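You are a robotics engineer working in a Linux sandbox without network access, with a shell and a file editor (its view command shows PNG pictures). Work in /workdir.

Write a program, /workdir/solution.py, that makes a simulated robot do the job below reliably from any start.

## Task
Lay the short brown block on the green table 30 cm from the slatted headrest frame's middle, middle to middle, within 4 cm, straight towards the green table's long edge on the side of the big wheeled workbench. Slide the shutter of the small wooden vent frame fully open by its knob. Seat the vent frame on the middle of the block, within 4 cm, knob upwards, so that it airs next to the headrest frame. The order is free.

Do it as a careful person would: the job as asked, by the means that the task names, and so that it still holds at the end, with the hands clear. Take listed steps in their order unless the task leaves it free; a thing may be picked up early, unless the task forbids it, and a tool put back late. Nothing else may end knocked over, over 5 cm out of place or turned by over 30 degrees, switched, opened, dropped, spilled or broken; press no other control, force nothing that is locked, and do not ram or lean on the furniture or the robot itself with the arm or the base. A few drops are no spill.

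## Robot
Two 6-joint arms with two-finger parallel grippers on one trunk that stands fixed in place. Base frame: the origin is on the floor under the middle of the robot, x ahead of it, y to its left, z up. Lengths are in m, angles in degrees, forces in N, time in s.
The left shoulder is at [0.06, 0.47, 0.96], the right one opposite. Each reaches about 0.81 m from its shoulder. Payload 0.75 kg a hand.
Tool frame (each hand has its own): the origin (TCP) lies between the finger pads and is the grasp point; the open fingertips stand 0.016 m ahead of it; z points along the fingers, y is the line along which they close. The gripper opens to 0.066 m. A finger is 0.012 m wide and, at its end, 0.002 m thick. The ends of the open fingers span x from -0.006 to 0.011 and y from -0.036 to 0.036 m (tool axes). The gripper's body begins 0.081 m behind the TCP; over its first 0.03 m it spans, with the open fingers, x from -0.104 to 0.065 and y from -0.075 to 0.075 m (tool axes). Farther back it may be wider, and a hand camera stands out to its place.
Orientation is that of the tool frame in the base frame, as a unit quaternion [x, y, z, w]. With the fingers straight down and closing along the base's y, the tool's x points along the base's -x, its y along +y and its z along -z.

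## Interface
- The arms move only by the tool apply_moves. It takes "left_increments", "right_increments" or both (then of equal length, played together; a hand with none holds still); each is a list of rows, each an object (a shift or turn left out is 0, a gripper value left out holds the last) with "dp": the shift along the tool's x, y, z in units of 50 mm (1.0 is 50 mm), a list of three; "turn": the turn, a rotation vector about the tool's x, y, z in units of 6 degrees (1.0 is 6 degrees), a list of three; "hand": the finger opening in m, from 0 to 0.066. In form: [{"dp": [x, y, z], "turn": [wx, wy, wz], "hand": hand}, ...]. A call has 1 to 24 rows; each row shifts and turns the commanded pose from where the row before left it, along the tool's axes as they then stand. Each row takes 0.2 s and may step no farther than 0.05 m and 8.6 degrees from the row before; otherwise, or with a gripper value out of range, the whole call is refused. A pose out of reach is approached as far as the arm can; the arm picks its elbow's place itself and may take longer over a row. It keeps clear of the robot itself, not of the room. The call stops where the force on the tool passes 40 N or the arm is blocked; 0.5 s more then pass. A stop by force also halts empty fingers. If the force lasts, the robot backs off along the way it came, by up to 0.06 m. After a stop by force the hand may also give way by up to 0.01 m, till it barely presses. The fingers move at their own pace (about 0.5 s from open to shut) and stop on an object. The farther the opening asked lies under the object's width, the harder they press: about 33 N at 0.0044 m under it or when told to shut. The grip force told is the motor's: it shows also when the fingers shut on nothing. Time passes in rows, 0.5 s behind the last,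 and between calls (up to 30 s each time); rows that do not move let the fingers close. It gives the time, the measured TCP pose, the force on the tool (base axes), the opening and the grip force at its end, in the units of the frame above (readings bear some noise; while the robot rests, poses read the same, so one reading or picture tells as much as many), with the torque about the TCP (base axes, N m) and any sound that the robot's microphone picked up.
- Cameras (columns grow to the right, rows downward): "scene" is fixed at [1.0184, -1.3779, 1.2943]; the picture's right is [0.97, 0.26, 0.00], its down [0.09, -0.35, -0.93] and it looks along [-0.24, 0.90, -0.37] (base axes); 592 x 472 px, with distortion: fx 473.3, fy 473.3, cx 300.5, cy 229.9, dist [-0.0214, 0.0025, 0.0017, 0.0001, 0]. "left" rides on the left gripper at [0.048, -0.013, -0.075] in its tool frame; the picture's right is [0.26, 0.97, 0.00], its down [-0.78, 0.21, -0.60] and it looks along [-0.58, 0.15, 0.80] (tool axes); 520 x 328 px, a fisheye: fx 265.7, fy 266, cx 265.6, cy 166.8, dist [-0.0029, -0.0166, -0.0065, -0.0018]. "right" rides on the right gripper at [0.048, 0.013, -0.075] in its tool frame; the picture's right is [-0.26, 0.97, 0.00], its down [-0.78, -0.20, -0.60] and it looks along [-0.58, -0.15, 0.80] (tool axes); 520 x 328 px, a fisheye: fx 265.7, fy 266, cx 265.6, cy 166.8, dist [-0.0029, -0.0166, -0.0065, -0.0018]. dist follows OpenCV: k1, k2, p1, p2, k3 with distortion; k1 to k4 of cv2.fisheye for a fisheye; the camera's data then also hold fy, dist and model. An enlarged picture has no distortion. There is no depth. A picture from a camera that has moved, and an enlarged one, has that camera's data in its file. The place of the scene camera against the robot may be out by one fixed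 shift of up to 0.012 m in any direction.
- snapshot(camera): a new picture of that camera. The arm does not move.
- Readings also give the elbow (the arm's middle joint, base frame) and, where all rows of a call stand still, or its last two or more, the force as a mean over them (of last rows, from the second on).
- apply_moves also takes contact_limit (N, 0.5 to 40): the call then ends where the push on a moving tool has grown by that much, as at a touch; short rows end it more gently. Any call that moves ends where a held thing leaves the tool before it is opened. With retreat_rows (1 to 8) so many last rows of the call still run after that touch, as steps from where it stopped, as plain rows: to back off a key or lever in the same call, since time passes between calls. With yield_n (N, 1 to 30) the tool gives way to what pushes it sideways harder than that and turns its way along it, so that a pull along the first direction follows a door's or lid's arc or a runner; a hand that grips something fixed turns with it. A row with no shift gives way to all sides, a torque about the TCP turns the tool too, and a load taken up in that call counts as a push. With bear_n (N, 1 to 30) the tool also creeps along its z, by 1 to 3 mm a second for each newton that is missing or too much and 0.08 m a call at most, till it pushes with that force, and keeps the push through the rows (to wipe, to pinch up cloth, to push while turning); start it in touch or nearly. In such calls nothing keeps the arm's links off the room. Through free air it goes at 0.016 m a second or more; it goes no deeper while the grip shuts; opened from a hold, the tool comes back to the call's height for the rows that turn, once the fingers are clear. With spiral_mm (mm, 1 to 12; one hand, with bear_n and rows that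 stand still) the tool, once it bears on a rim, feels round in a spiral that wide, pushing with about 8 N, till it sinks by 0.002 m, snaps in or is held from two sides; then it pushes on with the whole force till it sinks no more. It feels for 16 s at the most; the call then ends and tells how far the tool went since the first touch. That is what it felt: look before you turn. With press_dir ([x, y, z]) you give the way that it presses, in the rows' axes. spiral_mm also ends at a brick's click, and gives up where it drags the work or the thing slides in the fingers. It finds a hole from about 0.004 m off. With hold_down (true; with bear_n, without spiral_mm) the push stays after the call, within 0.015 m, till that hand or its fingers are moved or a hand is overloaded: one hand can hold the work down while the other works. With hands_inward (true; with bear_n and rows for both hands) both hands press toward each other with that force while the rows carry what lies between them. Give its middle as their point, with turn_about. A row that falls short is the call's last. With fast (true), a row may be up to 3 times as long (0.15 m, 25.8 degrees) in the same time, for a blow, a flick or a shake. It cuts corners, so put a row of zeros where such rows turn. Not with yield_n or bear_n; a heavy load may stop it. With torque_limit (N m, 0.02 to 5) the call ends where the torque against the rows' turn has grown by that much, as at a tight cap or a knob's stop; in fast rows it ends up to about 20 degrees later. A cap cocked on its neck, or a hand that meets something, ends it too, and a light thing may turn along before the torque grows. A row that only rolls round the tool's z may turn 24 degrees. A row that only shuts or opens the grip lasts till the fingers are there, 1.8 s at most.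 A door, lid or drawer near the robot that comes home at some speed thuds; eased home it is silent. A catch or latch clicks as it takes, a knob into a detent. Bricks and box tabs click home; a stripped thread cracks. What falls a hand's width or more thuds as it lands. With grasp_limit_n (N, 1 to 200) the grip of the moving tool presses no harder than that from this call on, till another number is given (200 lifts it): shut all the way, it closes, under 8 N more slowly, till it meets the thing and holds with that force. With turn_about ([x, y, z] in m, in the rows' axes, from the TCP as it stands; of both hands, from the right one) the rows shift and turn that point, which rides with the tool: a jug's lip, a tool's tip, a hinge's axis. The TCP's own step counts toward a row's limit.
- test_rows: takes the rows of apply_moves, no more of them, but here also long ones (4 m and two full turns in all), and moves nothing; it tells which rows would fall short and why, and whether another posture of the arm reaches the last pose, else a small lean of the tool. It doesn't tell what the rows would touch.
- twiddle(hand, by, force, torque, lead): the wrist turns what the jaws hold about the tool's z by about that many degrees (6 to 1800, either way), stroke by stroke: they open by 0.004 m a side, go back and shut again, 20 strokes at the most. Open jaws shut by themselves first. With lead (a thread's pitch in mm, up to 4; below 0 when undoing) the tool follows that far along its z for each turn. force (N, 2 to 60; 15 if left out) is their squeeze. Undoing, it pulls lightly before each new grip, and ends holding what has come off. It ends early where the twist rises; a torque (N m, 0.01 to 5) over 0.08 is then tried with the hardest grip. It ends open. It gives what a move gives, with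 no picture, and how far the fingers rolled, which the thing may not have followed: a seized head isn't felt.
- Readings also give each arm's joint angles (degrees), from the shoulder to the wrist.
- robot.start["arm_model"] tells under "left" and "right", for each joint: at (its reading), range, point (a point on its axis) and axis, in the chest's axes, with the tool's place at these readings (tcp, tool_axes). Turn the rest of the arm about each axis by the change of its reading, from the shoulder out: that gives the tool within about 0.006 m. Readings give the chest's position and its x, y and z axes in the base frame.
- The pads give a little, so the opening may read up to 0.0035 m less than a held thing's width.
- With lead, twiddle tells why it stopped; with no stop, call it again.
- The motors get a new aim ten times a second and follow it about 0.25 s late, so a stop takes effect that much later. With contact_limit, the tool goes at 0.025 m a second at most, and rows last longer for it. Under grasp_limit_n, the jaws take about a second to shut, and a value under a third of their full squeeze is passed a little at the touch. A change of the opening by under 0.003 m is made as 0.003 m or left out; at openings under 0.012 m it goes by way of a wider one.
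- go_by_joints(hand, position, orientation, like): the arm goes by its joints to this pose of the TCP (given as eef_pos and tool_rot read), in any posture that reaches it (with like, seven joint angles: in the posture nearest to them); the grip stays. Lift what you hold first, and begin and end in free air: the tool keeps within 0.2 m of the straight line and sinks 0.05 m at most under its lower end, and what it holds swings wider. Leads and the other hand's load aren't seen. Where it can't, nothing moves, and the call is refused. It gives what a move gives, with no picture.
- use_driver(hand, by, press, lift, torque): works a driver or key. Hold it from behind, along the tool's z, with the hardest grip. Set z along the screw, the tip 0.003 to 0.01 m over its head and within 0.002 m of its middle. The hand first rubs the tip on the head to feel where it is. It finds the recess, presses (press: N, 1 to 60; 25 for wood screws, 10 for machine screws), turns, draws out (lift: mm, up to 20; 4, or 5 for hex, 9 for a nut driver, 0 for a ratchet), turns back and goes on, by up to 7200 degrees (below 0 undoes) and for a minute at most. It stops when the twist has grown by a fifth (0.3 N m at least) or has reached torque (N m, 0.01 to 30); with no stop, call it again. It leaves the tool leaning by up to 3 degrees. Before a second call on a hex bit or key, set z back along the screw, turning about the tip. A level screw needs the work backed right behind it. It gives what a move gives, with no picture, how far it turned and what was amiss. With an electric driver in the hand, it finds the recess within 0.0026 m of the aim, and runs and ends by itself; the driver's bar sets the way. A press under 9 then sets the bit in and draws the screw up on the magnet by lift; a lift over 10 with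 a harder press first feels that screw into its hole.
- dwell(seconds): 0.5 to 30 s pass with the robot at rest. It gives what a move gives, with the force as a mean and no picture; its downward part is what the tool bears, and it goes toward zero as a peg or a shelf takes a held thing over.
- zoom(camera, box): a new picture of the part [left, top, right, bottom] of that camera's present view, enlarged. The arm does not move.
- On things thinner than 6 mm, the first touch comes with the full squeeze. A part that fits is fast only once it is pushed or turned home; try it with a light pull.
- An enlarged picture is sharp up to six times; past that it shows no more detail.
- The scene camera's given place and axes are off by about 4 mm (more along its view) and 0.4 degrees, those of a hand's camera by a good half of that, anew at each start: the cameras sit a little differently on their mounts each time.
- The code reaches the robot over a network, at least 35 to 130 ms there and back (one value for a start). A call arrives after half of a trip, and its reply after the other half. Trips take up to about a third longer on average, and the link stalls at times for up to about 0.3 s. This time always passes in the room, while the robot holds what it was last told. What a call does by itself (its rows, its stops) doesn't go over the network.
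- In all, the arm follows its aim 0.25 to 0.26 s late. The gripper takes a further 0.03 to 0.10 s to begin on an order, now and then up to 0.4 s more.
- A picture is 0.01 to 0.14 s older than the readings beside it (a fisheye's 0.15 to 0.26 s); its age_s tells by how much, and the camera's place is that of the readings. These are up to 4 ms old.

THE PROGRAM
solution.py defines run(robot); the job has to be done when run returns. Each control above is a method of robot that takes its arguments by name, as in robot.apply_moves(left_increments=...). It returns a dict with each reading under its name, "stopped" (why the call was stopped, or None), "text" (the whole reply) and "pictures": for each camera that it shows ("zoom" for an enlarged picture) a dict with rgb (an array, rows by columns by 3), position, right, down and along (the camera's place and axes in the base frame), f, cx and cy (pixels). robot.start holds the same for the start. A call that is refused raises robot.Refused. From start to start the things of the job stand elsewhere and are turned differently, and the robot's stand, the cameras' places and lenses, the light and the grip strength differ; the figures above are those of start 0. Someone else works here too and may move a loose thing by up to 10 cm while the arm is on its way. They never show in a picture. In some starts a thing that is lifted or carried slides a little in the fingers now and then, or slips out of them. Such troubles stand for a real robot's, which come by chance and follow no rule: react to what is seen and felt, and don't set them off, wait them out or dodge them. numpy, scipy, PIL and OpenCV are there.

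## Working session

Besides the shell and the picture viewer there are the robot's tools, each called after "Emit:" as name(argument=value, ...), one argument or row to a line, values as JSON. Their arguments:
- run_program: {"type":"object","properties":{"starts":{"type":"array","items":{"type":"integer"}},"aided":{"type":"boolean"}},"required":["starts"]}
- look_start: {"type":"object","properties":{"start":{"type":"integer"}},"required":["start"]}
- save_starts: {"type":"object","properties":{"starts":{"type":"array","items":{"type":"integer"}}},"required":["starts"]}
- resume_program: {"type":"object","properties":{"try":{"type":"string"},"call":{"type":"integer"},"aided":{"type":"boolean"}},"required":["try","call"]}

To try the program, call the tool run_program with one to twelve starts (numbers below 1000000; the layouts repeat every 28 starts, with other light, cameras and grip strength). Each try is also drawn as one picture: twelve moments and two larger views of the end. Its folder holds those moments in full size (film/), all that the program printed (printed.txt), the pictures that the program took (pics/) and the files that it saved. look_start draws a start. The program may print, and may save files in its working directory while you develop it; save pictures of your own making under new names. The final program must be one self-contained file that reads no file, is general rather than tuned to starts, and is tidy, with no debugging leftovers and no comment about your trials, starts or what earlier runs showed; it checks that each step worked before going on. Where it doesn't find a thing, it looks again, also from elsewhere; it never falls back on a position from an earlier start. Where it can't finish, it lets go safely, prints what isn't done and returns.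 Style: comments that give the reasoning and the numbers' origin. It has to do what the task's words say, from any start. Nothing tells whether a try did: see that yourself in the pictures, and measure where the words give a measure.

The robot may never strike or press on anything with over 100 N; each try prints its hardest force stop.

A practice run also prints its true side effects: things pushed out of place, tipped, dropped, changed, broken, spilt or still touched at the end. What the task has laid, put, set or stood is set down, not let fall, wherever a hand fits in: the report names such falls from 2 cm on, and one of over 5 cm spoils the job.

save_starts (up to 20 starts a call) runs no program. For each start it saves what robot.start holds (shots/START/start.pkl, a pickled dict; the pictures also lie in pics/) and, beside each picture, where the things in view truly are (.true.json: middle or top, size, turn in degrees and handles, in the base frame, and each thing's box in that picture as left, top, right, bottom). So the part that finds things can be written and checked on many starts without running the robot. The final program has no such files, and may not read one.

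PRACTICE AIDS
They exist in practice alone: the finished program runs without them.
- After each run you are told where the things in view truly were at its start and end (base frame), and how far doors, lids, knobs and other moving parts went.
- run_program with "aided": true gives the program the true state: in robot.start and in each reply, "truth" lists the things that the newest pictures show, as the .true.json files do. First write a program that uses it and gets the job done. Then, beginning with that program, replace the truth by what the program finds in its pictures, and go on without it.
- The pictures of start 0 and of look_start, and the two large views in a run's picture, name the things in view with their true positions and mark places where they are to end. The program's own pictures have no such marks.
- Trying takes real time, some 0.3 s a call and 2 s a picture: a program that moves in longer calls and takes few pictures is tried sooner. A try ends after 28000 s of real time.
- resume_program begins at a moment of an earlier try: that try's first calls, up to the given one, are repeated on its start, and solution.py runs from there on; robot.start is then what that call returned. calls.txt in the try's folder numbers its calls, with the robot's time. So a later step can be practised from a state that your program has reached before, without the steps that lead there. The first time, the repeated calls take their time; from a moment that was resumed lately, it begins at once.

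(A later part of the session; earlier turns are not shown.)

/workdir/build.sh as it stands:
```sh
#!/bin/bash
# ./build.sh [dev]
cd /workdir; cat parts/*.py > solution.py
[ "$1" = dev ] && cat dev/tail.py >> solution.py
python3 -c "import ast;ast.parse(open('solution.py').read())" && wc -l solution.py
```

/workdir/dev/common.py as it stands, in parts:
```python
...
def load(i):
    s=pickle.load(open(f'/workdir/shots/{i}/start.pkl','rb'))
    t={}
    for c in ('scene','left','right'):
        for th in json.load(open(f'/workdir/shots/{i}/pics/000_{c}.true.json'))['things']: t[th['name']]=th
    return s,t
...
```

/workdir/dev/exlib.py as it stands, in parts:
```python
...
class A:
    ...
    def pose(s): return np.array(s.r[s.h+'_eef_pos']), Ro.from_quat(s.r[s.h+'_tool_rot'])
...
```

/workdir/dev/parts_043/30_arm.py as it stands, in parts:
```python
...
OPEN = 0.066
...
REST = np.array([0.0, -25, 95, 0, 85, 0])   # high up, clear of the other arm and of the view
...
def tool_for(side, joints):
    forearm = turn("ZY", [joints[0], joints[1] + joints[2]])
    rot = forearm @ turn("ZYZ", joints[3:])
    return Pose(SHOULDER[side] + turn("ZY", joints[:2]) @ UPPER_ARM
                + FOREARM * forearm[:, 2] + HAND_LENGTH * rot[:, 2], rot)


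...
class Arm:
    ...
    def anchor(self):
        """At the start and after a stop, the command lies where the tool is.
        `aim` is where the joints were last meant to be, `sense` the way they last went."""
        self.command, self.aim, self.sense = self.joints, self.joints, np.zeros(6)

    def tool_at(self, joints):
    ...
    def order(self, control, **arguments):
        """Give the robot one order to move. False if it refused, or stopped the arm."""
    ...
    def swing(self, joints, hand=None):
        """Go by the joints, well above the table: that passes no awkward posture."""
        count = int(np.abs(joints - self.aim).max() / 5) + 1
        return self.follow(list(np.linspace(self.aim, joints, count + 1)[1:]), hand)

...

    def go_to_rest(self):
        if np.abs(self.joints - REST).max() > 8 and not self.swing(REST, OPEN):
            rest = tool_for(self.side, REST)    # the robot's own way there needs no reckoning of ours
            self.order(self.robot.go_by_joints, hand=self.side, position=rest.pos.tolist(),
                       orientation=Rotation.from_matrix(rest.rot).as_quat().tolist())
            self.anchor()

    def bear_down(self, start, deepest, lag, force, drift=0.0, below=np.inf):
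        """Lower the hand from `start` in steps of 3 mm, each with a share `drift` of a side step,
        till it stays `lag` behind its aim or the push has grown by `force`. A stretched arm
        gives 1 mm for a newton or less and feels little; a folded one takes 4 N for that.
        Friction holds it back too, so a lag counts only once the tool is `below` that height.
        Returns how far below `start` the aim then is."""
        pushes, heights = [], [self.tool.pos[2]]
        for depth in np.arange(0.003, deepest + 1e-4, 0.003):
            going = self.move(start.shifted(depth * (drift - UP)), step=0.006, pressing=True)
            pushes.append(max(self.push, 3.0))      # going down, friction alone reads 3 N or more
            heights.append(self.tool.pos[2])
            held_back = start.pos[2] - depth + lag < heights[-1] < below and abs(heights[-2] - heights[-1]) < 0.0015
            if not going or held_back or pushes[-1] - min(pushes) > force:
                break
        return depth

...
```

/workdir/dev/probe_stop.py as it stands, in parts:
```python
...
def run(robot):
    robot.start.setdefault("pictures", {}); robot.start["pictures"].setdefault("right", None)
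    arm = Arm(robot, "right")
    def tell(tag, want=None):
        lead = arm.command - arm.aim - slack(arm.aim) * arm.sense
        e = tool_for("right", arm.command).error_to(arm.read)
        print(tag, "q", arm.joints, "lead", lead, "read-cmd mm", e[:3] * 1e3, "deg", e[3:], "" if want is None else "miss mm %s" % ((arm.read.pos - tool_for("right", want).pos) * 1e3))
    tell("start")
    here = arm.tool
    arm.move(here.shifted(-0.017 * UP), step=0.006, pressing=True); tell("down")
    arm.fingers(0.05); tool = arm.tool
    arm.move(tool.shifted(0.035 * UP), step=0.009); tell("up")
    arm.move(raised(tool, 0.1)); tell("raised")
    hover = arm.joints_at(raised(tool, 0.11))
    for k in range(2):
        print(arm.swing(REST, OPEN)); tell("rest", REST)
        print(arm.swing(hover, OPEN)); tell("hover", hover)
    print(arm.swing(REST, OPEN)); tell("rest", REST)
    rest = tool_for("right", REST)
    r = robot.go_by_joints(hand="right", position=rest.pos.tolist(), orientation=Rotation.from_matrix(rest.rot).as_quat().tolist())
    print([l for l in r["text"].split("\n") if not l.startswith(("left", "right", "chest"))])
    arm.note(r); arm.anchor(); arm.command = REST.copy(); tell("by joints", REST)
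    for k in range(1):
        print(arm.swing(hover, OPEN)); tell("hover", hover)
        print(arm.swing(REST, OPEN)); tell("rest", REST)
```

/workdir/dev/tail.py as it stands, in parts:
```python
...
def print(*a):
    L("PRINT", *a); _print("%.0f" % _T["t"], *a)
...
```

Emit:
run_program(
  starts=[392,393,383],
  aided=true,
)

```text
start 392: the program ran to its end; ended at 42 s after 12 calls; force stops 0; side effects: none; picture: runs/053_start392/film.png
truly, at the start (base frame, m): seasoned sample middle [0.603, -0.086, 0.712], turned -101.0 degrees; green steel table top [0.874, -0.225, 0.7], turned 180.0 degrees; second vent shutter middle [0.443, 0.12, 0.719], slid to 0.0 (shut 0.0, open 0.115); sliding vent middle [0.387, 0.137, 0.714], turned 164.0 degrees; cabin headrest middle [0.393, -0.456, 0.722], turned 180.0 degrees
truly, at the end (base frame, m): seasoned sample middle [0.603, -0.086, 0.712], turned -101.0 degrees; green steel table top [0.874, -0.225, 0.7], turned 180.0 degrees; second vent shutter middle [0.443, 0.12, 0.719], slid to 0.0 (shut 0.0, open 0.115); sliding vent middle [0.387, 0.137, 0.714], turned 164.0 degrees
truly, parts that move: second vent shutter slides from 0 (shut) to 115 (open) mm: 0 at the start, 0 to 0 on the way, 0 at the end
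left rest lead [-1.85 -0.05 -0.21  1.55 -0.07 -1.06] miss mm [-0.32  4.1  -1.59]
left hover lead [-1.85 -0.05 -0.21  1.55 -0.07 -1.06] miss mm [16.98 15.11 19.76]
left rest lead [-1.22 -0.04 -0.15  1.33 -0.06 -0.69] miss mm [ 0.08 -2.5   0.41]
  by joints None [0.1, -24.9, 0.0, 95.2, -0.1, 85.0, -0.2]
left   hover lead [-2.41 -0.07  0.35 -0.87 -0.59  0.37] miss mm [21.28 19.31  0.66]
left   rest lead [-0.01 -0.79 -0.15  0.2   0.02 -0.03] miss mm [  3.48 -16.2   -5.99]
right rest lead [ 1.97  0.14 -0.56 -1.96  0.33  1.72] miss mm [-0.22 -3.3  -2.29]
right hover lead [ 0.1   0.01 -0.17 -0.07  0.15 -0.04] miss mm [-11.42  10.49   1.16]
right rest lead [ 2.11  0.21 -0.33 -2.05  0.02  1.7 ] miss mm [-1.32 -3.4  -0.09]
  by joints None [-0.3, -25.1, 0.0, 95.2, 0.3, 85.2, -0.5]
right   hover lead [ 0.31 -1.87  1.08  0.22 -0.85 -0.  ] miss mm [  3.98  -1.51 -14.34]
right   rest lead [-0.84 -0.9   0.07  0.56  0.22 -0.88] miss mm [-1.72  4.7   0.01]

start 393: the program ran to its end; ended at 43 s after 12 calls; force stops 0; side effects: none; picture: runs/053_start393/film.png
truly, at the start (base frame, m): seasoned sample middle [0.593, -0.101, 0.712], turned 117.0 degrees; green steel table top [0.874, -0.225, 0.7], turned 180.0 degrees; second vent shutter middle [0.467, 0.104, 0.719], slid to 0.0 (shut 0.0, open 0.115); sliding vent middle [0.41, 0.114, 0.714], turned 170.0 degrees; cabin headrest middle [0.487, -0.427, 0.722], turned 180.0 degrees
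truly, at the end (base frame, m): seasoned sample middle [0.593, -0.101, 0.712], turned 117.0 degrees; green steel table top [0.874, -0.225, 0.7], turned 180.0 degrees; second vent shutter middle [0.467, 0.104, 0.719], slid to 0.0 (shut 0.0, open 0.115); sliding vent middle [0.41, 0.114, 0.714], turned 170.0 degrees
truly, parts that move: second vent shutter slides from 0 (shut) to 115 (open) mm: 0 at the start, 0 to 0 on the way, 0 at the end
left rest lead [-1.68 -0.29 -0.16  1.39 -0.09 -1.03] miss mm [ 0.58  3.8  -2.59]
left hover lead [ 0.09  0.04  0.03 -0.43 -0.41  0.44] miss mm [-11.42  -8.99   4.46]
left rest lead [-1.93  0.06 -0.52  1.77  0.02 -1.78] miss mm [ 0.58  2.8  -2.69]
  by joints None [-0.4, -25.0, 0.0, 95.6, 0.4, 84.7, -0.6]
left   hover lead [-0.04 -1.16  0.33 -1.01 -0.64  0.71] miss mm [  1.98   2.51 -11.44]
left   rest lead [ 0.5  -1.03  0.36 -0.36 -0.14  0.39] miss mm [ 1.08 -5.    1.61]
right rest lead [-1.57 -0.2  -0.13  1.46  0.12 -0.91] miss mm [ 0.98  3.   -1.59]
right hover lead [-0.42 -1.24 -0.    1.89  0.01 -1.03] miss mm [ 10.48  -8.81 -10.74]
right rest lead [-1.32 -0.05 -0.4   1.42  0.34 -0.58] miss mm [-4.12  6.2   4.01]
  by joints None [0.1, -25.2, 0.0, 95.4, 0.1, 84.9, -0.1]
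right   hover lead [ 0.35 -1.02 -0.39 -0.04 -0.24 -0.13] miss mm [  1.48  -4.01 -14.24]
right   rest lead [-0.03 -1.19  0.4   0.41 -0.19 -0.21] miss mm [1.88 0.4  4.21]

start 383: the program ran to its end; ended at 43 s after 12 calls; force stops 0; side effects: none; picture: runs/053_start383/film.png
truly, at the start (base frame, m): seasoned sample middle [0.395, -0.491, 0.712], turned 139.0 degrees; second vent shutter middle [0.42, -0.137, 0.719], slid to 0.0 (shut 0.0, open 0.115); sliding vent middle [0.367, -0.162, 0.714], turned -155.0 degrees
truly, at the end (base frame, m): seasoned sample middle [0.395, -0.491, 0.712], turned 139.0 degrees; green steel table top [0.495, -0.742, 0.7], turned 135.0 degrees; second vent shutter middle [0.42, -0.137, 0.719], slid to 0.0 (shut 0.0, open 0.115); sliding vent middle [0.367, -0.162, 0.714], turned -155.0 degrees
truly, parts that move: second vent shutter slides from 0 (shut) to 115 (open) mm: 0 at the start, 0 to 0 on the way, 0 at the end
left rest lead [-3.02 -0.16 -0.8   2.68  0.35 -1.99] miss mm [ 0.58  6.2  -5.19]
left hover lead [-0.2   0.3  -0.43  0.5   0.16 -0.22] miss mm [-19.12 -16.29   7.36]
left rest lead [-2.69 -0.42 -0.32  2.7   0.19 -2.09] miss mm [ 2.98  5.3  -2.79]
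  by joints None [-0.2, -24.2, 0.0, 95.1, 0.0, 85.0, -0.2]
left   hover lead [ 0.25 -0.79  0.01 -0.98 -0.27  0.57] miss mm [-0.52  0.51 -9.04]
left   rest lead [ 0.52 -0.01 -0.33 -0.11  0.16  0.01] miss mm [-2.12 -4.4   2.51]
right rest lead [ 0.09  0.16 -0.39 -0.17 -0.28 -0.4 ] miss mm [-2.02  0.1  -2.09]
right hover lead [-0.03 -0.94  0.67  0.71 -0.84 -0.05] miss mm [ 2.18  1.09 -5.54]
right rest lead [-0.13 -0.3   0.02 -0.09 -0.07 -0.49] miss mm [-0.92  3.3   0.31]
  by joints None [0.0, -25.0, 0.0, 95.7, 0.3, 84.9, 0.1]
right   hover lead [ 0.25 -0.59 -0.47  0.65 -0.41  0.29] miss mm [  1.58  -5.11 -10.44]
right   rest lead [ 0.13 -0.64 -0.25  0.11  0.45  0.21] miss mm [3.18 2.5  2.41]
```

```bash
cd /workdir; ./build.sh
```

```text
1516 solution.py
```

```bash
cd /workdir/runs/045_start393; python3 - <<'E'
import json,cv2,numpy as np
names=['049_right','053_right','056_right','066_zoom','073_right','075_right']
for n in names:
    j=json.load(open(f'pics/{n}.json')); print(n,{k:(np.round(v,3).tolist() if isinstance(v,list) else v) for k,v in j.items() if k in('position','along','right','t')})
ims=[cv2.resize(cv2.imread(f'pics/{n}.png'),(520,328)) for n in names]
cv2.imwrite('/workdir/view/s393.png',np.vstack([np.hstack(ims[:3]),np.hstack(ims[3:])]))
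E
cd /workdir; cat > solution.py <<'E'
def run(robot):
    s = robot.start
    print(s.get("stopped"))
    print("\n".join(l for l in s["text"].split("\n") if not l.startswith(("left", "chest"))))
E
```

```text
049_right {'position': [0.525, -0.215, 0.901], 'right': [-0.98, -0.197, -0.032], 'along': [-0.083, 0.549, -0.831]}
053_right {'position': [0.519, -0.2, 0.835], 'right': [-0.972, -0.229, -0.048], 'along': [-0.087, 0.547, -0.833]}
056_right {'position': [0.518, -0.199, 0.825], 'right': [-0.974, -0.221, -0.049], 'along': [-0.082, 0.545, -0.834]}
066_zoom {'position': [1.664, -0.969, 1.318], 'right': [0.665, 0.747, 0.0], 'along': [-0.696, 0.62, -0.363]}
073_right {'position': [0.502, -0.11, 0.831], 'right': [0.977, 0.209, 0.043], 'along': [0.165, -0.612, -0.774]}
075_right {'position': [0.503, -0.112, 0.821], 'right': [0.975, 0.217, 0.044], 'along': [0.169, -0.6, -0.782]}
```

View /workdir/view/s393.png

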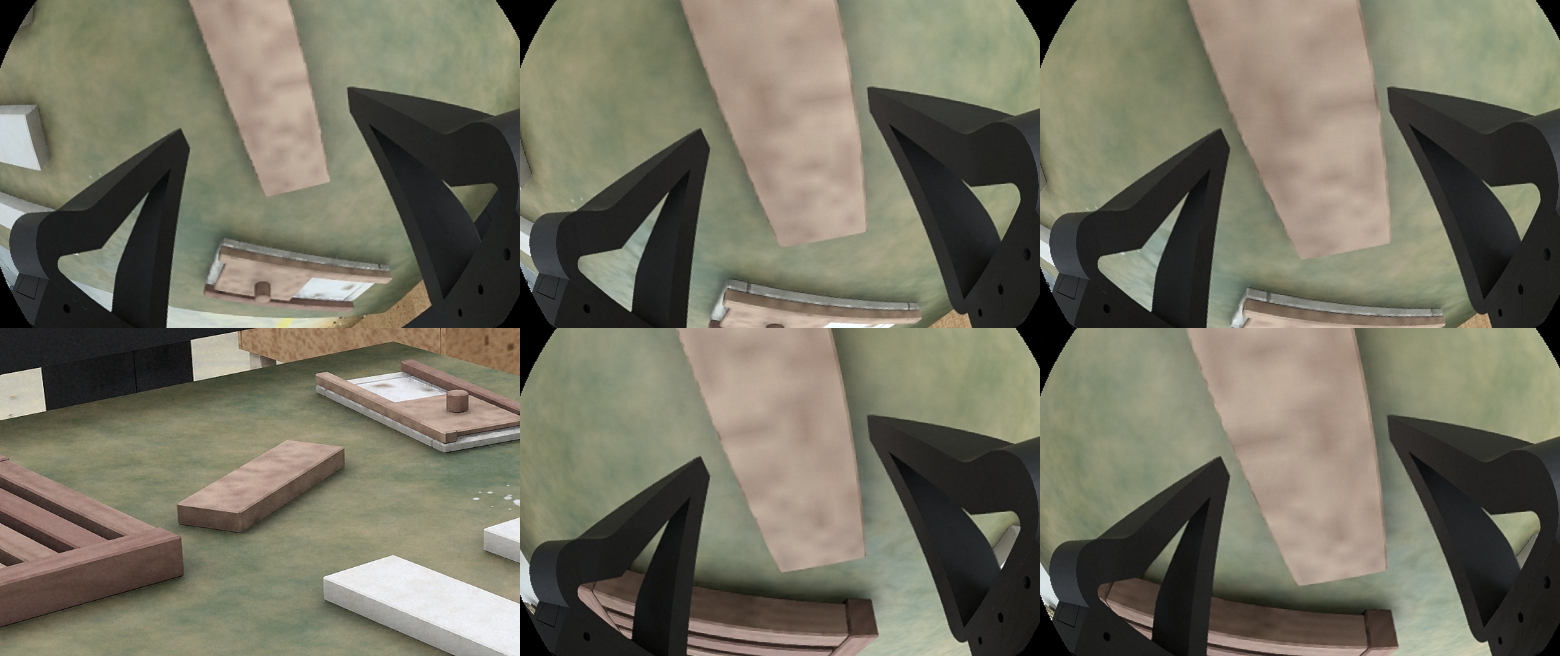

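Emit:
resume_program(
  try="runs/045_start393",
  call=47,
)

```text
start 393: the program ran to its end; ended at 68 s after 0 calls; force stops 0; side effects: none; picture: runs/054_start393/film.png
truly, at the start (base frame, m): seasoned sample middle [0.593, -0.101, 0.712], turned 117.0 degrees; green steel table top [0.874, -0.225, 0.7], turned 180.0 degrees; second vent shutter middle [0.467, 0.104, 0.719], slid to 0.0 (shut 0.0, open 0.115); sliding vent middle [0.41, 0.114, 0.714], turned 170.0 degrees; cabin headrest middle [0.487, -0.427, 0.722], turned 180.0 degrees
truly, at the end (base frame, m): seasoned sample middle [0.512, -0.164, 0.712], turned 117.0 degrees; green steel table top [0.874, -0.225, 0.7], turned 180.0 degrees; second vent shutter middle [0.467, 0.104, 0.719], slid to 0.0 (shut 0.0, open 0.115); sliding vent middle [0.41, 0.114, 0.714], turned 170.0 degrees; cabin headrest middle [0.487, -0.427, 0.722], turned 180.0 degrees
truly, parts that move: second vent shutter slides from 0 (shut) to 115 (open) mm: 0 at the start, 0 to 0 on the way, 0 at the end
None
t: 67.8
right_eef_pos: [0.5109, -0.1543, 0.747]
right_tool_rot: [0.854, -0.519, 0.038, 0.005]
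right_force: [-8.2, -6.5, -3.0]
right_wrist_torque: [-0.04, 0.23, -0.04]
right_finger_gap: 0.0659
right_finger_force: 0.2
right_joint angles: [36.5, 54.9, 0.0, 62.4, -4.8, 61.6, -78.7]
right_elbow: [0.2851, -0.3039, 1.0841]
right joints allow a turn about the tool's z of: [250.0, -90.0]
```

Emit:
resume_program(
  try="runs/045_start393",
  call=49,
)

```text
start 393: the program ran to its end; ended at 69 s after 0 calls; force stops 0; side effects: dry sample is still touched; picture: runs/055_start393/film.png
truly, at the start (base frame, m): seasoned sample middle [0.593, -0.101, 0.712], turned 117.0 degrees; green steel table top [0.874, -0.225, 0.7], turned 180.0 degrees; second vent shutter middle [0.467, 0.104, 0.719], slid to 0.0 (shut 0.0, open 0.115); sliding vent middle [0.41, 0.114, 0.714], turned 170.0 degrees; cabin headrest middle [0.487, -0.427, 0.722], turned 180.0 degrees
truly, at the end (base frame, m): seasoned sample middle [0.515, -0.162, 0.712], turned 116.0 degrees; green steel table top [0.874, -0.225, 0.7], turned 180.0 degrees; second vent shutter middle [0.467, 0.104, 0.719], slid to 0.0 (shut 0.0, open 0.115); sliding vent middle [0.41, 0.114, 0.714], turned 170.0 degrees; cabin headrest middle [0.487, -0.427, 0.722], turned 180.0 degrees
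truly, parts that move: second vent shutter slides from 0 (shut) to 115 (open) mm: 0 at the start, 0 to 0 on the way, 0 at the end
None
t: 69.4
right_eef_pos: [0.5163, -0.1519, 0.7407]
right_tool_rot: [0.855, -0.518, 0.042, -0.01]
right_force: [-17.7, -11.7, 23.6]
right_wrist_torque: [-0.72, 1.17, -0.08]
right_finger_gap: 0.0659
right_finger_force: 0.9
right_joint angles: [36.3, 55.6, 0.0, 62.3, -4.7, 59.4, -79.0]
right_elbow: [0.2871, -0.3029, 1.0801]
right joints allow a turn about the tool's z of: [250.0, -90.0]
```

```bash
cd /workdir; ./build.sh
```

```text
1516 solution.py
```

```bash
cd /workdir; python3 - <<'E'
p='parts/30_arm.py'; s=open(p).read()
old='''        """At the start and after a stop, the command lies where the tool is.
        `aim` is where the joints were last meant to be, `sense` the way they last went."""
        self.command, self.aim, self.sense = self.joints, self.joints, np.zeros(6)
'''
new='''        """At the start and after a stop, the command is guessed to lie where the tool is.
        `aim` is where the joints were last meant to be, `sense` the way they last went."""
        self.command, self.aim, self.sense = self.joints, self.joints, np.zeros(6)
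        self.guessed = True
'''
assert s.count(old)==1; s=s.replace(old,new)
old=s[s.index('    def go_to_rest(self):'):s.index('    def bear_down(')]
new='''    def go_to_rest(self):
        """Rows are steps from the last command. A guess at that is out by the arm's sag of some 2 degrees,
        enough to miss by 3 cm elsewhere. The robot's own move by joints ends at a known command."""
        arrived = np.abs(self.joints - REST).max() < 8 or self.swing(REST, OPEN)
        if self.guessed or not arrived:
            rest = tool_for(self.side, REST)
            moved = self.order(self.robot.go_by_joints, hand=self.side, position=rest.pos.tolist(),
                               orientation=Rotation.from_matrix(rest.rot).as_quat().tolist(),
                               like=np.insert(REST, 2, 0.0).tolist())       # the third of its seven is fixed
            self.anchor()
            self.guessed = not moved

'''
s=s.replace(old,new); open(p,'w').write(s)
s=open('dev/probe_stop.py').read()
s=s[:s.index('    for k in range(2):')]+'''    for k in range(2):
        arm.go_to_rest(); tell("rest %s" % arm.guessed, REST)
        print(arm.swing(hover, OPEN)); tell("hover", hover)
    arm.go_to_rest()
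'''
open('dev/probe_stop.py','w').write(s)
E
cat parts/*.py dev/probe_stop.py > solution.py; awk 'length>120' parts/*.py
```

```text
(no output)
```

Emit:
resume_program(
  try="runs/045_start392",
  call=97,
)

```text
start 392: the program ran to its end; ended at 166 s after 15 calls; force stops 1, the hardest at 40 N; side effects: none; picture: runs/056_start392/film.png
truly, at the start (base frame, m): seasoned sample middle [0.603, -0.086, 0.712], turned -101.0 degrees; green steel table top [0.874, -0.225, 0.7], turned 180.0 degrees; second vent shutter middle [0.443, 0.12, 0.719], slid to 0.0 (shut 0.0, open 0.115); sliding vent middle [0.387, 0.137, 0.714], turned 164.0 degrees; cabin headrest middle [0.393, -0.456, 0.722], turned 180.0 degrees
truly, at the end (base frame, m): seasoned sample middle [0.394, -0.151, 0.712], turned -56.0 degrees; green steel table top [0.874, -0.225, 0.7], turned 180.0 degrees; second vent shutter middle [0.307, 0.161, 0.719], slid to 0.1149 (shut 0.0, open 0.115); sliding vent middle [0.361, 0.145, 0.714], turned 164.0 degrees
truly, parts that move: second vent shutter slides from 0 (shut) to 115 (open) mm: 0 at the start, 0 to 115 on the way, 114.9 at the end
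start q [68.65 64.62 44.12  2.98 41.68 -9.35] lead [0. 0. 0. 0. 0. 0.] read-cmd mm [0. 0. 0.] deg [ 0. -0.  0.] 
down q [68.62 66.54 43.66  3.09 40.24 -9.51] lead [ 0. -0. -0.  0.  0. -0.] read-cmd mm [0.58 0.24 6.11] deg [ 0.2  -0.11 -0.03] 
up q [68.62 63.83 43.75  2.69 43.41 -9.43] lead [-0.   -1.17  0.54  0.07 -0.41  0.17] read-cmd mm [ -1.02  -2.41 -17.  ] deg [-1.2   0.35  0.22] 
raised q [68.47 46.64 62.56  2.87 40.4  -9.5 ] lead [-0.09 -0.5  -0.4   0.25  0.24 -0.1 ] read-cmd mm [ -2.05  -0.53 -13.1 ] deg [-0.87  0.1   0.15] 
rest False q [ -0.75 -25.12  95.78   0.8   85.12  -0.88] lead [0. 0. 0. 0. 0. 0.] read-cmd mm [0. 0. 0.] deg [0. 0. 0.] miss mm [-1.92 -1.   -4.49]
True
hover q [67.5  47.08 62.74  2.43 41.95 -9.82] lead [ 0.84 -1.69  0.53  0.63 -0.63  0.02] read-cmd mm [ 10.17  -7.73 -11.29] deg [-1.72  0.02 -0.75] miss mm [  8.97  -6.38 -16.4 ]
rest False q [  1.53 -25.57  94.82  -0.25  84.51   0.56] lead [-0.7  -1.12  0.7   0.88 -0.14 -0.54] read-cmd mm [ 7.68  1.57 -1.52] deg [-0.55  0.54  0.13] miss mm [-0.52  7.    4.81]
True
hover q [ 66.91  46.04  63.49   3.    41.62 -10.39] lead [ 0.73 -1.76  0.48  0.94 -0.44  0.05] read-cmd mm [  9.75  -7.36 -12.2 ] deg [-1.79 -0.27 -0.52] miss mm [13.67 -8.88 -9.2 ]
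```

```bash
cd /workdir; ./build.sh; md5sum solution.py; diff solution.py dev/solution_043.py
```

```text
1522 solution.py
3afd709e84f8761d7e6291cb34632bf4  solution.py
578c578
<         """At the start and after a stop, the command is guessed to lie where the tool is.
---
>         """At the start and after a stop, the command lies where the tool is.
581d580
<         self.guessed = True
676,683c675,678
<         """Rows are steps from the last command. A guess at that is out by the arm's sag of some 2 degrees,
<         enough to miss by 3 cm elsewhere. The robot's own move by joints ends at a known command."""
<         arrived = np.abs(self.joints - REST).max() < 8 or self.swing(REST, OPEN)
<         if self.guessed or not arrived:
<             rest = tool_for(self.side, REST)
<             moved = self.order(self.robot.go_by_joints, hand=self.side, position=rest.pos.tolist(),
<                                orientation=Rotation.from_matrix(rest.rot).as_quat().tolist(),
<                                like=np.insert(REST, 2, 0.0).tolist())       # the third of its seven is fixed
---
>         if np.abs(self.joints - REST).max() > 8 and not self.swing(REST, OPEN):
>             rest = tool_for(self.side, REST)    # the robot's own way there needs no reckoning of ours
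>             self.order(self.robot.go_by_joints, hand=self.side, position=rest.pos.tolist(),
>                        orientation=Rotation.from_matrix(rest.rot).as_quat().tolist())
685d679
<             self.guessed = not moved
```

```bash
cd /workdir; python3 - <<'E'
p='parts/30_arm.py'; s=open(p).read()
old=s[s.index('    def go_to_rest(self):'):s.index('    def bear_down(')]
new='''    def go_to_rest(self):
        """Rows are steps from the last command. A guess at that is out by up to 2 degrees, enough
        to miss by 3 cm elsewhere. The robot's own move by joints leaves it at a known pose."""
        arrived = np.abs(self.joints - REST).max() < 8 or self.swing(REST, OPEN)
        if arrived and not self.guessed:
            return
        rest, posture = tool_for(self.side, REST), np.insert(REST, 2, 0.0)      # the third of seven is fixed
        if self.order(self.robot.go_by_joints, hand=self.side, position=rest.pos.tolist(),
                      orientation=Rotation.from_matrix(rest.rot).as_quat().tolist(), like=posture.tolist()):
            self.anchor()
            self.command, self.guessed = REST, False

'''
s=s.replace(old,new); open(p,'w').write(s)
E
cat parts/*.py dev/probe_stop.py > solution.py; awk 'length>120' parts/*.py
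```

```text
(no output)
```

Emit:
resume_program(
  try="runs/045_start392",
  call=97,
)

```text
start 392: the program ran to its end; ended at 167 s after 15 calls; force stops 1, the hardest at 40 N; side effects: none; picture: runs/057_start392/film.png
truly, at the start (base frame, m): seasoned sample middle [0.603, -0.086, 0.712], turned -101.0 degrees; green steel table top [0.874, -0.225, 0.7], turned 180.0 degrees; second vent shutter middle [0.443, 0.12, 0.719], slid to 0.0 (shut 0.0, open 0.115); sliding vent middle [0.387, 0.137, 0.714], turned 164.0 degrees; cabin headrest middle [0.393, -0.456, 0.722], turned 180.0 degrees
truly, at the end (base frame, m): seasoned sample middle [0.394, -0.151, 0.712], turned -56.0 degrees; green steel table top [0.874, -0.225, 0.7], turned 180.0 degrees; second vent shutter middle [0.307, 0.161, 0.719], slid to 0.1149 (shut 0.0, open 0.115); sliding vent middle [0.361, 0.145, 0.714], turned 164.0 degrees
truly, parts that move: second vent shutter slides from 0 (shut) to 115 (open) mm: 0 at the start, 0 to 115 on the way, 114.9 at the end
start q [68.65 64.62 44.12  2.98 41.68 -9.35] lead [0. 0. 0. 0. 0. 0.] read-cmd mm [0. 0. 0.] deg [ 0. -0.  0.] 
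down q [68.63 66.51 43.68  3.08 40.23 -9.5 ] lead [ 0. -0. -0.  0.  0. -0.] read-cmd mm [0.48 0.24 6.21] deg [ 0.2  -0.11 -0.03] 
up q [68.63 63.85 43.54  2.75 43.7  -9.46] lead [-0.   -1.17  0.68 -0.   -0.64  0.2 ] read-cmd mm [ -1.22  -2.41 -16.5 ] deg [-1.26  0.44  0.24] 
raised q [68.4  46.8  62.31  3.01 40.33 -9.72] lead [-0.02 -0.65 -0.05  0.03  0.12  0.17] read-cmd mm [ -1.88  -0.69 -13.37] deg [-1.1   0.28  0.26] 
rest False q [ -0.57 -25.07  95.74   0.55  85.1   -0.38] lead [ 0.57  0.07 -0.74 -0.55 -0.1   0.38] read-cmd mm [-1.62 -1.   -4.49] deg [ 0.36  0.76 -0.04] miss mm [-1.62 -1.   -4.49]
True
hover q [68.85 46.65 62.78  2.41 41.76 -9.11] lead [ 0.06 -1.18 -0.3   0.1  -0.49 -0.29] read-cmd mm [  0.15  -6.39 -10.97] deg [-1.68  0.67 -0.42] miss mm [ -4.53   0.12 -11.8 ]
rest False q [ -0.26 -25.39  95.04   0.24  84.7   -0.82] lead [ 0.32 -0.79 -0.35 -0.14 -0.19  0.52] read-cmd mm [ 4.97 -0.21 -6.73] deg [-0.06  1.33  0.43] miss mm [-0.62 -0.5   2.21]
True
hover q [68.73 45.9  63.19  2.77 40.94 -8.99] lead [-0.07 -1.3  -0.32  0.14  0.23 -0.27] read-cmd mm [ -0.32  -4.08 -11.19] deg [-1.15  0.41 -0.29] miss mm [-3.23  1.72 -4.8 ]
```

```bash
cd /workdir; ./build.sh; md5sum solution.py
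```

```text
1522 solution.py
040692c761e0410700672f9eabb1230a  solution.py
```

Emit:
run_program(
  starts=[396,397,398,399,400,401,402,403,404,405],
)

```text
start 396: the program ran to its end; ended at 144 s after 120 calls; force stops 0; side effects: none; picture: runs/058_start396/film.png
truly, at the start (base frame, m): seasoned sample middle [0.618, -0.102, 0.712], turned -163.0 degrees; green steel table top [0.874, -0.225, 0.7], turned -180.0 degrees; second vent shutter middle [0.458, 0.184, 0.719], slid to 0.0 (shut 0.0, open 0.115); sliding vent middle [0.4, 0.184, 0.714], turned -180.0 degrees; cabin headrest middle [0.457, -0.341, 0.722], turned -180.0 degrees
truly, at the end (base frame, m): seasoned sample middle [0.457, -0.039, 0.712], turned -178.0 degrees; green steel table top [0.874, -0.225, 0.7], turned -180.0 degrees; second vent shutter middle [0.408, -0.04, 0.744], slid to 0.1135 (shut 0.0, open 0.115); sliding vent middle [0.464, -0.038, 0.739], turned -178.0 degrees
truly, parts that move: second vent shutter slides from 0 (shut) to 115 (open) mm: 0 at the start, 0 to 115 on the way, 113.5 at the end
Carrying the block with the right hand.
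Opening the shutter with the left hand.
Carrying the vent with the left hand.
The job is done.

start 397: the program ran to its end; ended at 185 s after 153 calls; force stops 0; side effects: none; picture: runs/058_start397/film.png
truly, at the start (base frame, m): seasoned sample middle [0.622, -0.147, 0.712], turned -13.0 degrees; green steel table top [0.874, -0.225, 0.7], turned 180.0 degrees; second vent shutter middle [0.466, 0.155, 0.719], slid to 0.0 (shut 0.0, open 0.115); sliding vent middle [0.422, 0.117, 0.714], turned -139.0 degrees; cabin headrest middle [0.452, -0.43, 0.722], turned 180.0 degrees
truly, at the end (base frame, m): seasoned sample middle [0.459, -0.127, 0.712], turned 15.0 degrees; green steel table top [0.874, -0.225, 0.7], turned 180.0 degrees; second vent shutter middle [0.416, -0.151, 0.744], slid to 0.115 (shut 0.0, open 0.115); sliding vent middle [0.465, -0.123, 0.739], turned -150.0 degrees
truly, parts that move: second vent shutter slides from 0 (shut) to 115 (open) mm: 0 at the start, 0 to 115 on the way, 115 at the end
Carrying the block with the right hand.
Trouble: the block is not where it was seen.
Dragging the block with the right hand.
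Carrying the block with the right hand.
Opening the shutter with the left hand.
Carrying the vent with the right hand.
The job is done.

start 398: the program ran to its end; ended at 152 s after 127 calls; force stops 0; side effects: none; picture: runs/058_start398/film.png
truly, at the start (base frame, m): seasoned sample middle [0.513, -0.244, 0.712], turned -164.0 degrees; green steel table top [0.874, -0.225, 0.7], turned -180.0 degrees; second vent shutter middle [0.429, 0.045, 0.719], slid to 0.0 (shut 0.0, open 0.115); sliding vent middle [0.39, 0.002, 0.714], turned -132.0 degrees; cabin headrest middle [0.433, -0.592, 0.722], turned -180.0 degrees
truly, at the end (base frame, m): seasoned sample middle [0.428, -0.296, 0.712], turned -149.0 degrees; green steel table top [0.874, -0.225, 0.7], turned -180.0 degrees; second vent shutter middle [0.385, -0.324, 0.744], slid to 0.1149 (shut 0.0, open 0.115); sliding vent middle [0.434, -0.295, 0.739], turned -149.0 degrees
truly, parts that move: second vent shutter slides from 0 (shut) to 115 (open) mm: 0 at the start, 0 to 115 on the way, 114.9 at the end
Carrying the block with the right hand.
Opening the shutter with the left hand.
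Carrying the vent with the right hand.
The job is done.

start 399: the program ran to its end; ended at 144 s after 117 calls; force stops 0; side effects: none; picture: runs/058_start399/film.png
truly, at the start (base frame, m): seasoned sample middle [0.495, -0.065, 0.712], turned -176.0 degrees; green steel table top [0.874, -0.225, 0.7], turned 180.0 degrees; second vent shutter middle [0.475, 0.181, 0.719], slid to 0.0 (shut 0.0, open 0.115); sliding vent middle [0.417, 0.181, 0.714], turned -180.0 degrees; cabin headrest middle [0.538, -0.294, 0.722], turned 180.0 degrees
truly, at the end (base frame, m): seasoned sample middle [0.542, 0.004, 0.712], turned -147.0 degrees; green steel table top [0.874, -0.225, 0.7], turned 180.0 degrees; second vent shutter middle [0.495, -0.029, 0.744], slid to 0.115 (shut 0.0, open 0.115); sliding vent middle [0.543, 0.002, 0.739], turned -147.0 degrees
truly, parts that move: second vent shutter slides from 0 (shut) to 115 (open) mm: 0 at the start, 0 to 115 on the way, 115 at the end
Carrying the block with the right hand.
Opening the shutter with the left hand.
Carrying the vent with the left hand.
The job is done.

start 400: the program ran to its end; ended at 155 s after 133 calls; force stops 0; side effects: none; picture: runs/058_start400/film.png
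truly, at the start (base frame, m): seasoned sample middle [0.52, -0.236, 0.712], turned -30.0 degrees; green steel table top [0.874, -0.225, 0.7], turned 180.0 degrees; second vent shutter middle [0.448, -0.053, 0.719], slid to 0.0 (shut 0.0, open 0.115); sliding vent middle [0.426, 0.001, 0.714], turned 112.0 degrees; cabin headrest middle [0.465, -0.6, 0.722], turned 180.0 degrees
truly, at the end (base frame, m): seasoned sample middle [0.482, -0.296, 0.712], turned -45.0 degrees; green steel table top [0.874, -0.225, 0.7], turned 180.0 degrees; second vent shutter middle [0.449, -0.253, 0.744], slid to 0.115 (shut 0.0, open 0.115); sliding vent middle [0.489, -0.293, 0.739], turned 134.0 degrees
truly, parts that move: second vent shutter slides from 0 (shut) to 115 (open) mm: 0 at the start, 0 to 115 on the way, 115 at the end
Carrying the block with the right hand.
Opening the shutter with the right hand.
Carrying the vent with the right hand.
The job is done.

start 401: the program ran to its end; ended at 190 s after 159 calls; force stops 0; side effects: none; picture: runs/058_start401/film.png
truly, at the start (base frame, m): seasoned sample middle [0.618, -0.172, 0.712], turned 4.0 degrees; green steel table top [0.874, -0.225, 0.7], turned 180.0 degrees; second vent shutter middle [0.439, 0.056, 0.719], slid to 0.0 (shut 0.0, open 0.115); sliding vent middle [0.382, 0.066, 0.714], turned 170.0 degrees; cabin headrest middle [0.492, -0.466, 0.722], turned 180.0 degrees
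truly, at the end (base frame, m): seasoned sample middle [0.504, -0.173, 0.712], turned 2.0 degrees; green steel table top [0.874, -0.225, 0.7], turned 180.0 degrees; second vent shutter middle [0.458, -0.178, 0.744], slid to 0.115 (shut 0.0, open 0.115); sliding vent middle [0.515, -0.176, 0.739], turned -178.0 degrees
truly, parts that move: second vent shutter slides from 0 (shut) to 115 (open) mm: 0 at the start, 0 to 115 on the way, 115 at the end
Carrying the block with the right hand.
Trouble: the block is not where it was seen.
Carrying the block with the right hand.
Trouble: the block slipped out of the fingers.
Carrying the block with the right hand.
Opening the shutter with the left hand.
Carrying the vent with the right hand.
The job is done.

start 402: the program ran to its end; ended at 175 s after 146 calls; force stops 0; side effects: none; picture: runs/058_start402/film.png
truly, at the start (base frame, m): seasoned sample middle [0.651, -0.165, 0.712], turned 117.0 degrees; green steel table top [0.924, -0.275, 0.7], turned 180.0 degrees; second vent shutter middle [0.508, 0.095, 0.719], slid to 0.0 (shut 0.0, open 0.115); sliding vent middle [0.45, 0.095, 0.714], turned 180.0 degrees; cabin headrest middle [0.507, -0.394, 0.722], turned 180.0 degrees
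truly, at the end (base frame, m): seasoned sample middle [0.507, -0.095, 0.712], turned -178.0 degrees; green steel table top [0.924, -0.275, 0.7], turned 180.0 degrees; second vent shutter middle [0.455, -0.099, 0.744], slid to 0.115 (shut 0.0, open 0.115); sliding vent middle [0.512, -0.096, 0.739], turned -177.0 degrees
truly, parts that move: second vent shutter slides from 0 (shut) to 115 (open) mm: 0 at the start, 0 to 115 on the way, 115 at the end
Dragging the block with the right hand.
Carrying the block with the right hand.
Opening the shutter with the left hand.
Carrying the vent with the right hand.
The job is done.

start 403: the program ran to its end; ended at 139 s after 117 calls; force stops 0; side effects: none; picture: runs/058_start403/film.png
truly, at the start (base frame, m): seasoned sample middle [0.551, -0.108, 0.712], turned -10.0 degrees; green steel table top [0.874, -0.225, 0.7], turned 180.0 degrees; second vent shutter middle [0.465, 0.162, 0.719], slid to 0.0 (shut 0.0, open 0.115); sliding vent middle [0.407, 0.17, 0.714], turned 172.0 degrees; cabin headrest middle [0.469, -0.405, 0.722], turned 180.0 degrees
truly, at the end (base frame, m): seasoned sample middle [0.471, -0.107, 0.712], turned 6.0 degrees; green steel table top [0.874, -0.225, 0.7], turned 180.0 degrees; second vent shutter middle [0.419, -0.11, 0.744], slid to 0.115 (shut 0.0, open 0.115); sliding vent middle [0.476, -0.104, 0.739], turned -174.0 degrees
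truly, parts that move: second vent shutter slides from 0 (shut) to 115 (open) mm: 0 at the start, 0 to 115 on the way, 115 at the end
Carrying the block with the right hand.
Opening the shutter with the left hand.
Carrying the vent with the left hand.
The job is done.

start 404: the program ran to its end; ended at 183 s after 150 calls; force stops 0; side effects: none; picture: runs/058_start404/film.png
truly, at the start (base frame, m): seasoned sample middle [0.624, -0.155, 0.712], turned 172.0 degrees; green steel table top [0.874, -0.225, 0.7], turned 180.0 degrees; second vent shutter middle [0.431, 0.139, 0.719], slid to 0.0 (shut 0.0, open 0.115); sliding vent middle [0.378, 0.162, 0.714], turned 157.0 degrees; cabin headrest middle [0.526, -0.394, 0.722], turned 180.0 degrees
truly, at the end (base frame, m): seasoned sample middle [0.531, -0.095, 0.712], turned 173.0 degrees; green steel table top [0.874, -0.225, 0.7], turned 180.0 degrees; second vent shutter middle [0.478, -0.088, 0.744], slid to 0.115 (shut 0.0, open 0.115); sliding vent middle [0.535, -0.095, 0.739], turned 173.0 degrees
truly, parts that move: second vent shutter slides from 0 (shut) to 115 (open) mm: 0 at the start, 0 to 115 on the way, 115 at the end
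Carrying the block with the right hand.
Opening the shutter with the left hand.
Carrying the vent with the left hand.
Carrying the vent with the right hand.
The job is done.

start 405: the program ran to its end; ended at 182 s after 143 calls; force stops 0; side effects: none; picture: runs/058_start405/film.png
truly, at the start (base frame, m): seasoned sample middle [0.561, -0.148, 0.712], turned 70.0 degrees; green steel table top [0.874, -0.225, 0.7], turned 180.0 degrees; second vent shutter middle [0.432, 0.061, 0.719], slid to 0.0 (shut 0.0, open 0.115); sliding vent middle [0.382, 0.091, 0.714], turned 150.0 degrees; cabin headrest middle [0.467, -0.489, 0.722], turned 180.0 degrees
truly, at the end (base frame, m): seasoned sample middle [0.471, -0.191, 0.712], turned 121.0 degrees; green steel table top [0.874, -0.225, 0.7], turned 180.0 degrees; second vent shutter middle [0.456, -0.141, 0.744], slid to 0.1138 (shut 0.0, open 0.115); sliding vent middle [0.472, -0.194, 0.739], turned 107.0 degrees
truly, parts that move: second vent shutter slides from 0 (shut) to 115 (open) mm: 0 at the start, 0 to 115 on the way, 113.8 at the end
Carrying the block with the right hand.
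Trouble: the block slipped out of the fingers.
Carrying the block with the right hand.
Opening the shutter with the left hand.
Carrying the vent with the right hand.
The job is done.
```

Emit:
run_program(
  starts=[406,407,408,409,410,411,412,413,414],
)

```text
start 406: the program ran to its end; ended at 187 s after 151 calls; force stops 0; side effects: none; picture: runs/059_start406/film.png
truly, at the start (base frame, m): seasoned sample middle [0.544, -0.009, 0.712], turned -9.0 degrees; green steel table top [0.874, -0.225, 0.7], turned 180.0 degrees; second vent shutter middle [0.556, 0.196, 0.719], slid to 0.0 (shut 0.0, open 0.115); sliding vent middle [0.503, 0.173, 0.714], turned -157.0 degrees
truly, at the end (base frame, m): seasoned sample middle [0.519, -0.1, 0.712], turned 20.0 degrees; green steel table top [0.874, -0.225, 0.7], turned 180.0 degrees; second vent shutter middle [0.476, -0.094, 0.744], slid to 0.115 (shut 0.0, open 0.115); sliding vent middle [0.533, -0.102, 0.739], turned 171.0 degrees
truly, parts that move: second vent shutter slides from 0 (shut) to 115 (open) mm: 0 at the start, 0 to 115 on the way, 115 at the end
Dragging the block with the right hand.
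Carrying the block with the right hand.
Opening the shutter with the left hand.
Trouble: the vent is not where it was seen.
Opening the shutter with the left hand.
Carrying the vent with the left hand.
The job is done.

start 407: the program ran to its end; ended at 194 s after 153 calls; force stops 0; side effects: none; picture: runs/059_start407/film.png
truly, at the start (base frame, m): seasoned sample middle [0.568, 0.134, 0.712], turned 133.0 degrees; green steel table top [0.625, 0.374, 0.7], turned -90.0 degrees; second vent shutter middle [0.262, -0.062, 0.719], slid to 0.0 (shut 0.0, open 0.115); sliding vent middle [0.308, -0.097, 0.714], turned -37.0 degrees
truly, at the end (base frame, m): seasoned sample middle [0.578, -0.08, 0.712], turned 58.0 degrees; green steel table top [0.625, 0.374, 0.7], turned -90.0 degrees; second vent shutter middle [0.571, -0.131, 0.744], slid to 0.1124 (shut 0.0, open 0.115); sliding vent middle [0.587, -0.079, 0.739], turned -107.0 degrees
truly, parts that move: second vent shutter slides from 0 (shut) to 115 (open) mm: 0 at the start, 0 to 115 on the way, 112.4 at the end
Carrying the block with the left hand.
Carrying the block with the right hand.
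Opening the shutter with the right hand.
Carrying the vent with the right hand.
The job is done.

start 408: the program ran to its end; ended at 182 s after 141 calls; force stops 0; side effects: none; picture: runs/059_start408/film.png
truly, at the start (base frame, m): seasoned sample middle [0.624, -0.174, 0.712], turned 141.0 degrees; green steel table top [0.874, -0.225, 0.7], turned 180.0 degrees; second vent shutter middle [0.46, 0.044, 0.719], slid to 0.0 (shut 0.0, open 0.115); sliding vent middle [0.41, 0.073, 0.714], turned 150.0 degrees; cabin headrest middle [0.521, -0.51, 0.722], turned 180.0 degrees
truly, at the end (base frame, m): seasoned sample middle [0.532, -0.212, 0.712], turned 155.0 degrees; green steel table top [0.874, -0.225, 0.7], turned 180.0 degrees; second vent shutter middle [0.485, -0.19, 0.744], slid to 0.115 (shut 0.0, open 0.115); sliding vent middle [0.536, -0.215, 0.739], turned 154.0 degrees
truly, parts that move: second vent shutter slides from 0 (shut) to 115 (open) mm: 0 at the start, 0 to 115 on the way, 115 at the end
Dragging the block with the right hand.
Carrying the block with the right hand.
Opening the shutter with the left hand.
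Carrying the vent with the right hand.
The job is done.

start 409: the program ran to its end; ended at 204 s after 157 calls; force stops 0; side effects: none; picture: runs/059_start409/film.png
truly, at the start (base frame, m): seasoned sample middle [0.528, -0.085, 0.712], turned 33.0 degrees; green steel table top [0.874, -0.175, 0.7], turned -180.0 degrees; second vent shutter middle [0.443, 0.163, 0.719], slid to 0.0 (shut 0.0, open 0.115); sliding vent middle [0.392, 0.191, 0.714], turned 151.0 degrees; cabin headrest middle [0.397, -0.349, 0.722], turned -180.0 degrees
truly, at the end (base frame, m): seasoned sample middle [0.391, -0.06, 0.712], turned 3.0 degrees; green steel table top [0.874, -0.175, 0.7], turned -180.0 degrees; second vent shutter middle [0.345, -0.062, 0.744], slid to 0.115 (shut 0.0, open 0.115); sliding vent middle [0.401, -0.059, 0.739], turned -178.0 degrees
truly, parts that move: second vent shutter slides from 0 (shut) to 115 (open) mm: 0 at the start, 0 to 115 on the way, 115 at the end
Carrying the block with the right hand.
Trouble: the block is not where it was seen.
Carrying the block with the right hand.
Opening the shutter with the left hand.
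Carrying the vent with the left hand.
The job is done.

start 410: the program ran to its end; ended at 168 s after 134 calls; force stops 0; side effects: none; picture: runs/059_start410/film.png
truly, at the start (base frame, m): seasoned sample middle [0.588, -0.035, 0.712], turned -85.0 degrees; green steel table top [0.874, -0.225, 0.7], turned 180.0 degrees; second vent shutter middle [0.458, 0.226, 0.719], slid to 0.0 (shut 0.0, open 0.115); sliding vent middle [0.4, 0.226, 0.714], turned 180.0 degrees; cabin headrest middle [0.465, -0.323, 0.722], turned 180.0 degrees
truly, at the end (base frame, m): seasoned sample middle [0.464, -0.021, 0.712], turned -149.0 degrees; green steel table top [0.874, -0.225, 0.7], turned 180.0 degrees; second vent shutter middle [0.421, -0.034, 0.744], slid to 0.1148 (shut 0.0, open 0.115); sliding vent middle [0.476, -0.019, 0.739], turned -165.0 degrees
truly, parts that move: second vent shutter slides from 0 (shut) to 115 (open) mm: 0 at the start, 0 to 115 on the way, 114.8 at the end
Dragging the block with the right hand.
Trouble: the block is not where it was seen.
Carrying the block with the right hand.
Opening the shutter with the left hand.
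Carrying the vent with the left hand.
The job is done.

start 411: the program ran to its end; ended at 175 s after 132 calls; force stops 0; side effects: none; picture: runs/059_start411/film.png
truly, at the start (base frame, m): seasoned sample middle [0.395, -0.491, 0.712], turned 139.0 degrees; green steel table top [0.495, -0.742, 0.7], turned 135.0 degrees; second vent shutter middle [0.42, -0.137, 0.719], slid to 0.0 (shut 0.0, open 0.115); sliding vent middle [0.367, -0.162, 0.714], turned -155.0 degrees
truly, at the end (base frame, m): seasoned sample middle [0.25, -0.52, 0.712], turned -142.0 degrees; green steel table top [0.495, -0.742, 0.7], turned 135.0 degrees; second vent shutter middle [0.223, -0.562, 0.744], slid to 0.115 (shut 0.0, open 0.115); sliding vent middle [0.257, -0.516, 0.739], turned -126.0 degrees
truly, parts that move: second vent shutter slides from 0 (shut) to 115 (open) mm: 0 at the start, 0 to 115 on the way, 115 at the end
Carrying the block with the right hand.
Trouble: the block is not where it was seen.
Carrying the block with the right hand.
Opening the shutter with the right hand.
Carrying the vent with the right hand.
The job is done.

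start 412: the program ran to its end; ended at 197 s after 144 calls; force stops 0; side effects: none; picture: runs/059_start412/film.png
truly, at the start (base frame, m): seasoned sample middle [0.587, 0.147, 0.712], turned -93.0 degrees; green steel table top [0.874, -0.225, 0.7], turned 180.0 degrees; second vent shutter middle [0.458, 0.238, 0.719], slid to 0.0 (shut 0.0, open 0.115); sliding vent middle [0.4, 0.238, 0.714], turned 180.0 degrees; cabin headrest middle [0.555, -0.277, 0.722], turned 180.0 degrees
truly, at the end (base frame, m): seasoned sample middle [0.562, 0.017, 0.712], turned -140.0 degrees; green steel table top [0.874, -0.225, 0.7], turned 180.0 degrees; second vent shutter middle [0.516, -0.015, 0.744], slid to 0.115 (shut 0.0, open 0.115); sliding vent middle [0.568, 0.007, 0.739], turned -157.0 degrees
truly, parts that move: second vent shutter slides from 0 (shut) to 115 (open) mm: 0 at the start, 0 to 115 on the way, 115 at the end
Dragging the block with the left hand.
Carrying the block with the right hand.
Opening the shutter with the left hand.
Carrying the vent with the left hand.
The job is done.

start 413: the program ran to its end; ended at 181 s after 138 calls; force stops 0; side effects: none; picture: runs/059_start413/film.png
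truly, at the start (base frame, m): seasoned sample middle [0.61, -0.066, 0.712], turned 128.0 degrees; second vent shutter middle [0.508, 0.223, 0.719], slid to 0.0 (shut 0.0, open 0.115); sliding vent middle [0.45, 0.223, 0.714], turned 180.0 degrees
truly, at the end (base frame, m): seasoned sample middle [0.516, 0.013, 0.712], turned 147.0 degrees; second vent shutter middle [0.471, 0.032, 0.744], slid to 0.115 (shut 0.0, open 0.115); sliding vent middle [0.526, 0.016, 0.739], turned 163.0 degrees
truly, parts that move: second vent shutter slides from 0 (shut) to 115 (open) mm: 0 at the start, 0 to 115 on the way, 115 at the end
Dragging the block with the right hand.
Carrying the block with the left hand.
Opening the shutter with the left hand.
Carrying the vent with the left hand.
The job is done.

start 414: the program ran to its end; ended at 180 s after 141 calls; force stops 0; side effects: none; picture: runs/059_start414/film.png
truly, at the start (base frame, m): seasoned sample middle [0.615, -0.222, 0.712], turned 131.0 degrees; green steel table top [0.874, -0.225, 0.7], turned 180.0 degrees; second vent shutter middle [0.465, 0.045, 0.719], slid to 0.0 (shut 0.0, open 0.115); sliding vent middle [0.411, 0.023, 0.714], turned -158.0 degrees; cabin headrest middle [0.488, -0.596, 0.722], turned 180.0 degrees
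truly, at the end (base frame, m): seasoned sample middle [0.493, -0.3, 0.712], turned 161.0 degrees; green steel table top [0.874, -0.225, 0.7], turned 180.0 degrees; second vent shutter middle [0.444, -0.282, 0.744], slid to 0.115 (shut 0.0, open 0.115); sliding vent middle [0.498, -0.301, 0.739], turned 161.0 degrees
truly, parts that move: second vent shutter slides from 0 (shut) to 115 (open) mm: 0 at the start, 0 to 115 on the way, 115 at the end
Dragging the block with the right hand.
Carrying the block with the right hand.
Opening the shutter with the left hand.
Carrying the vent with the right hand.
The job is done.
```

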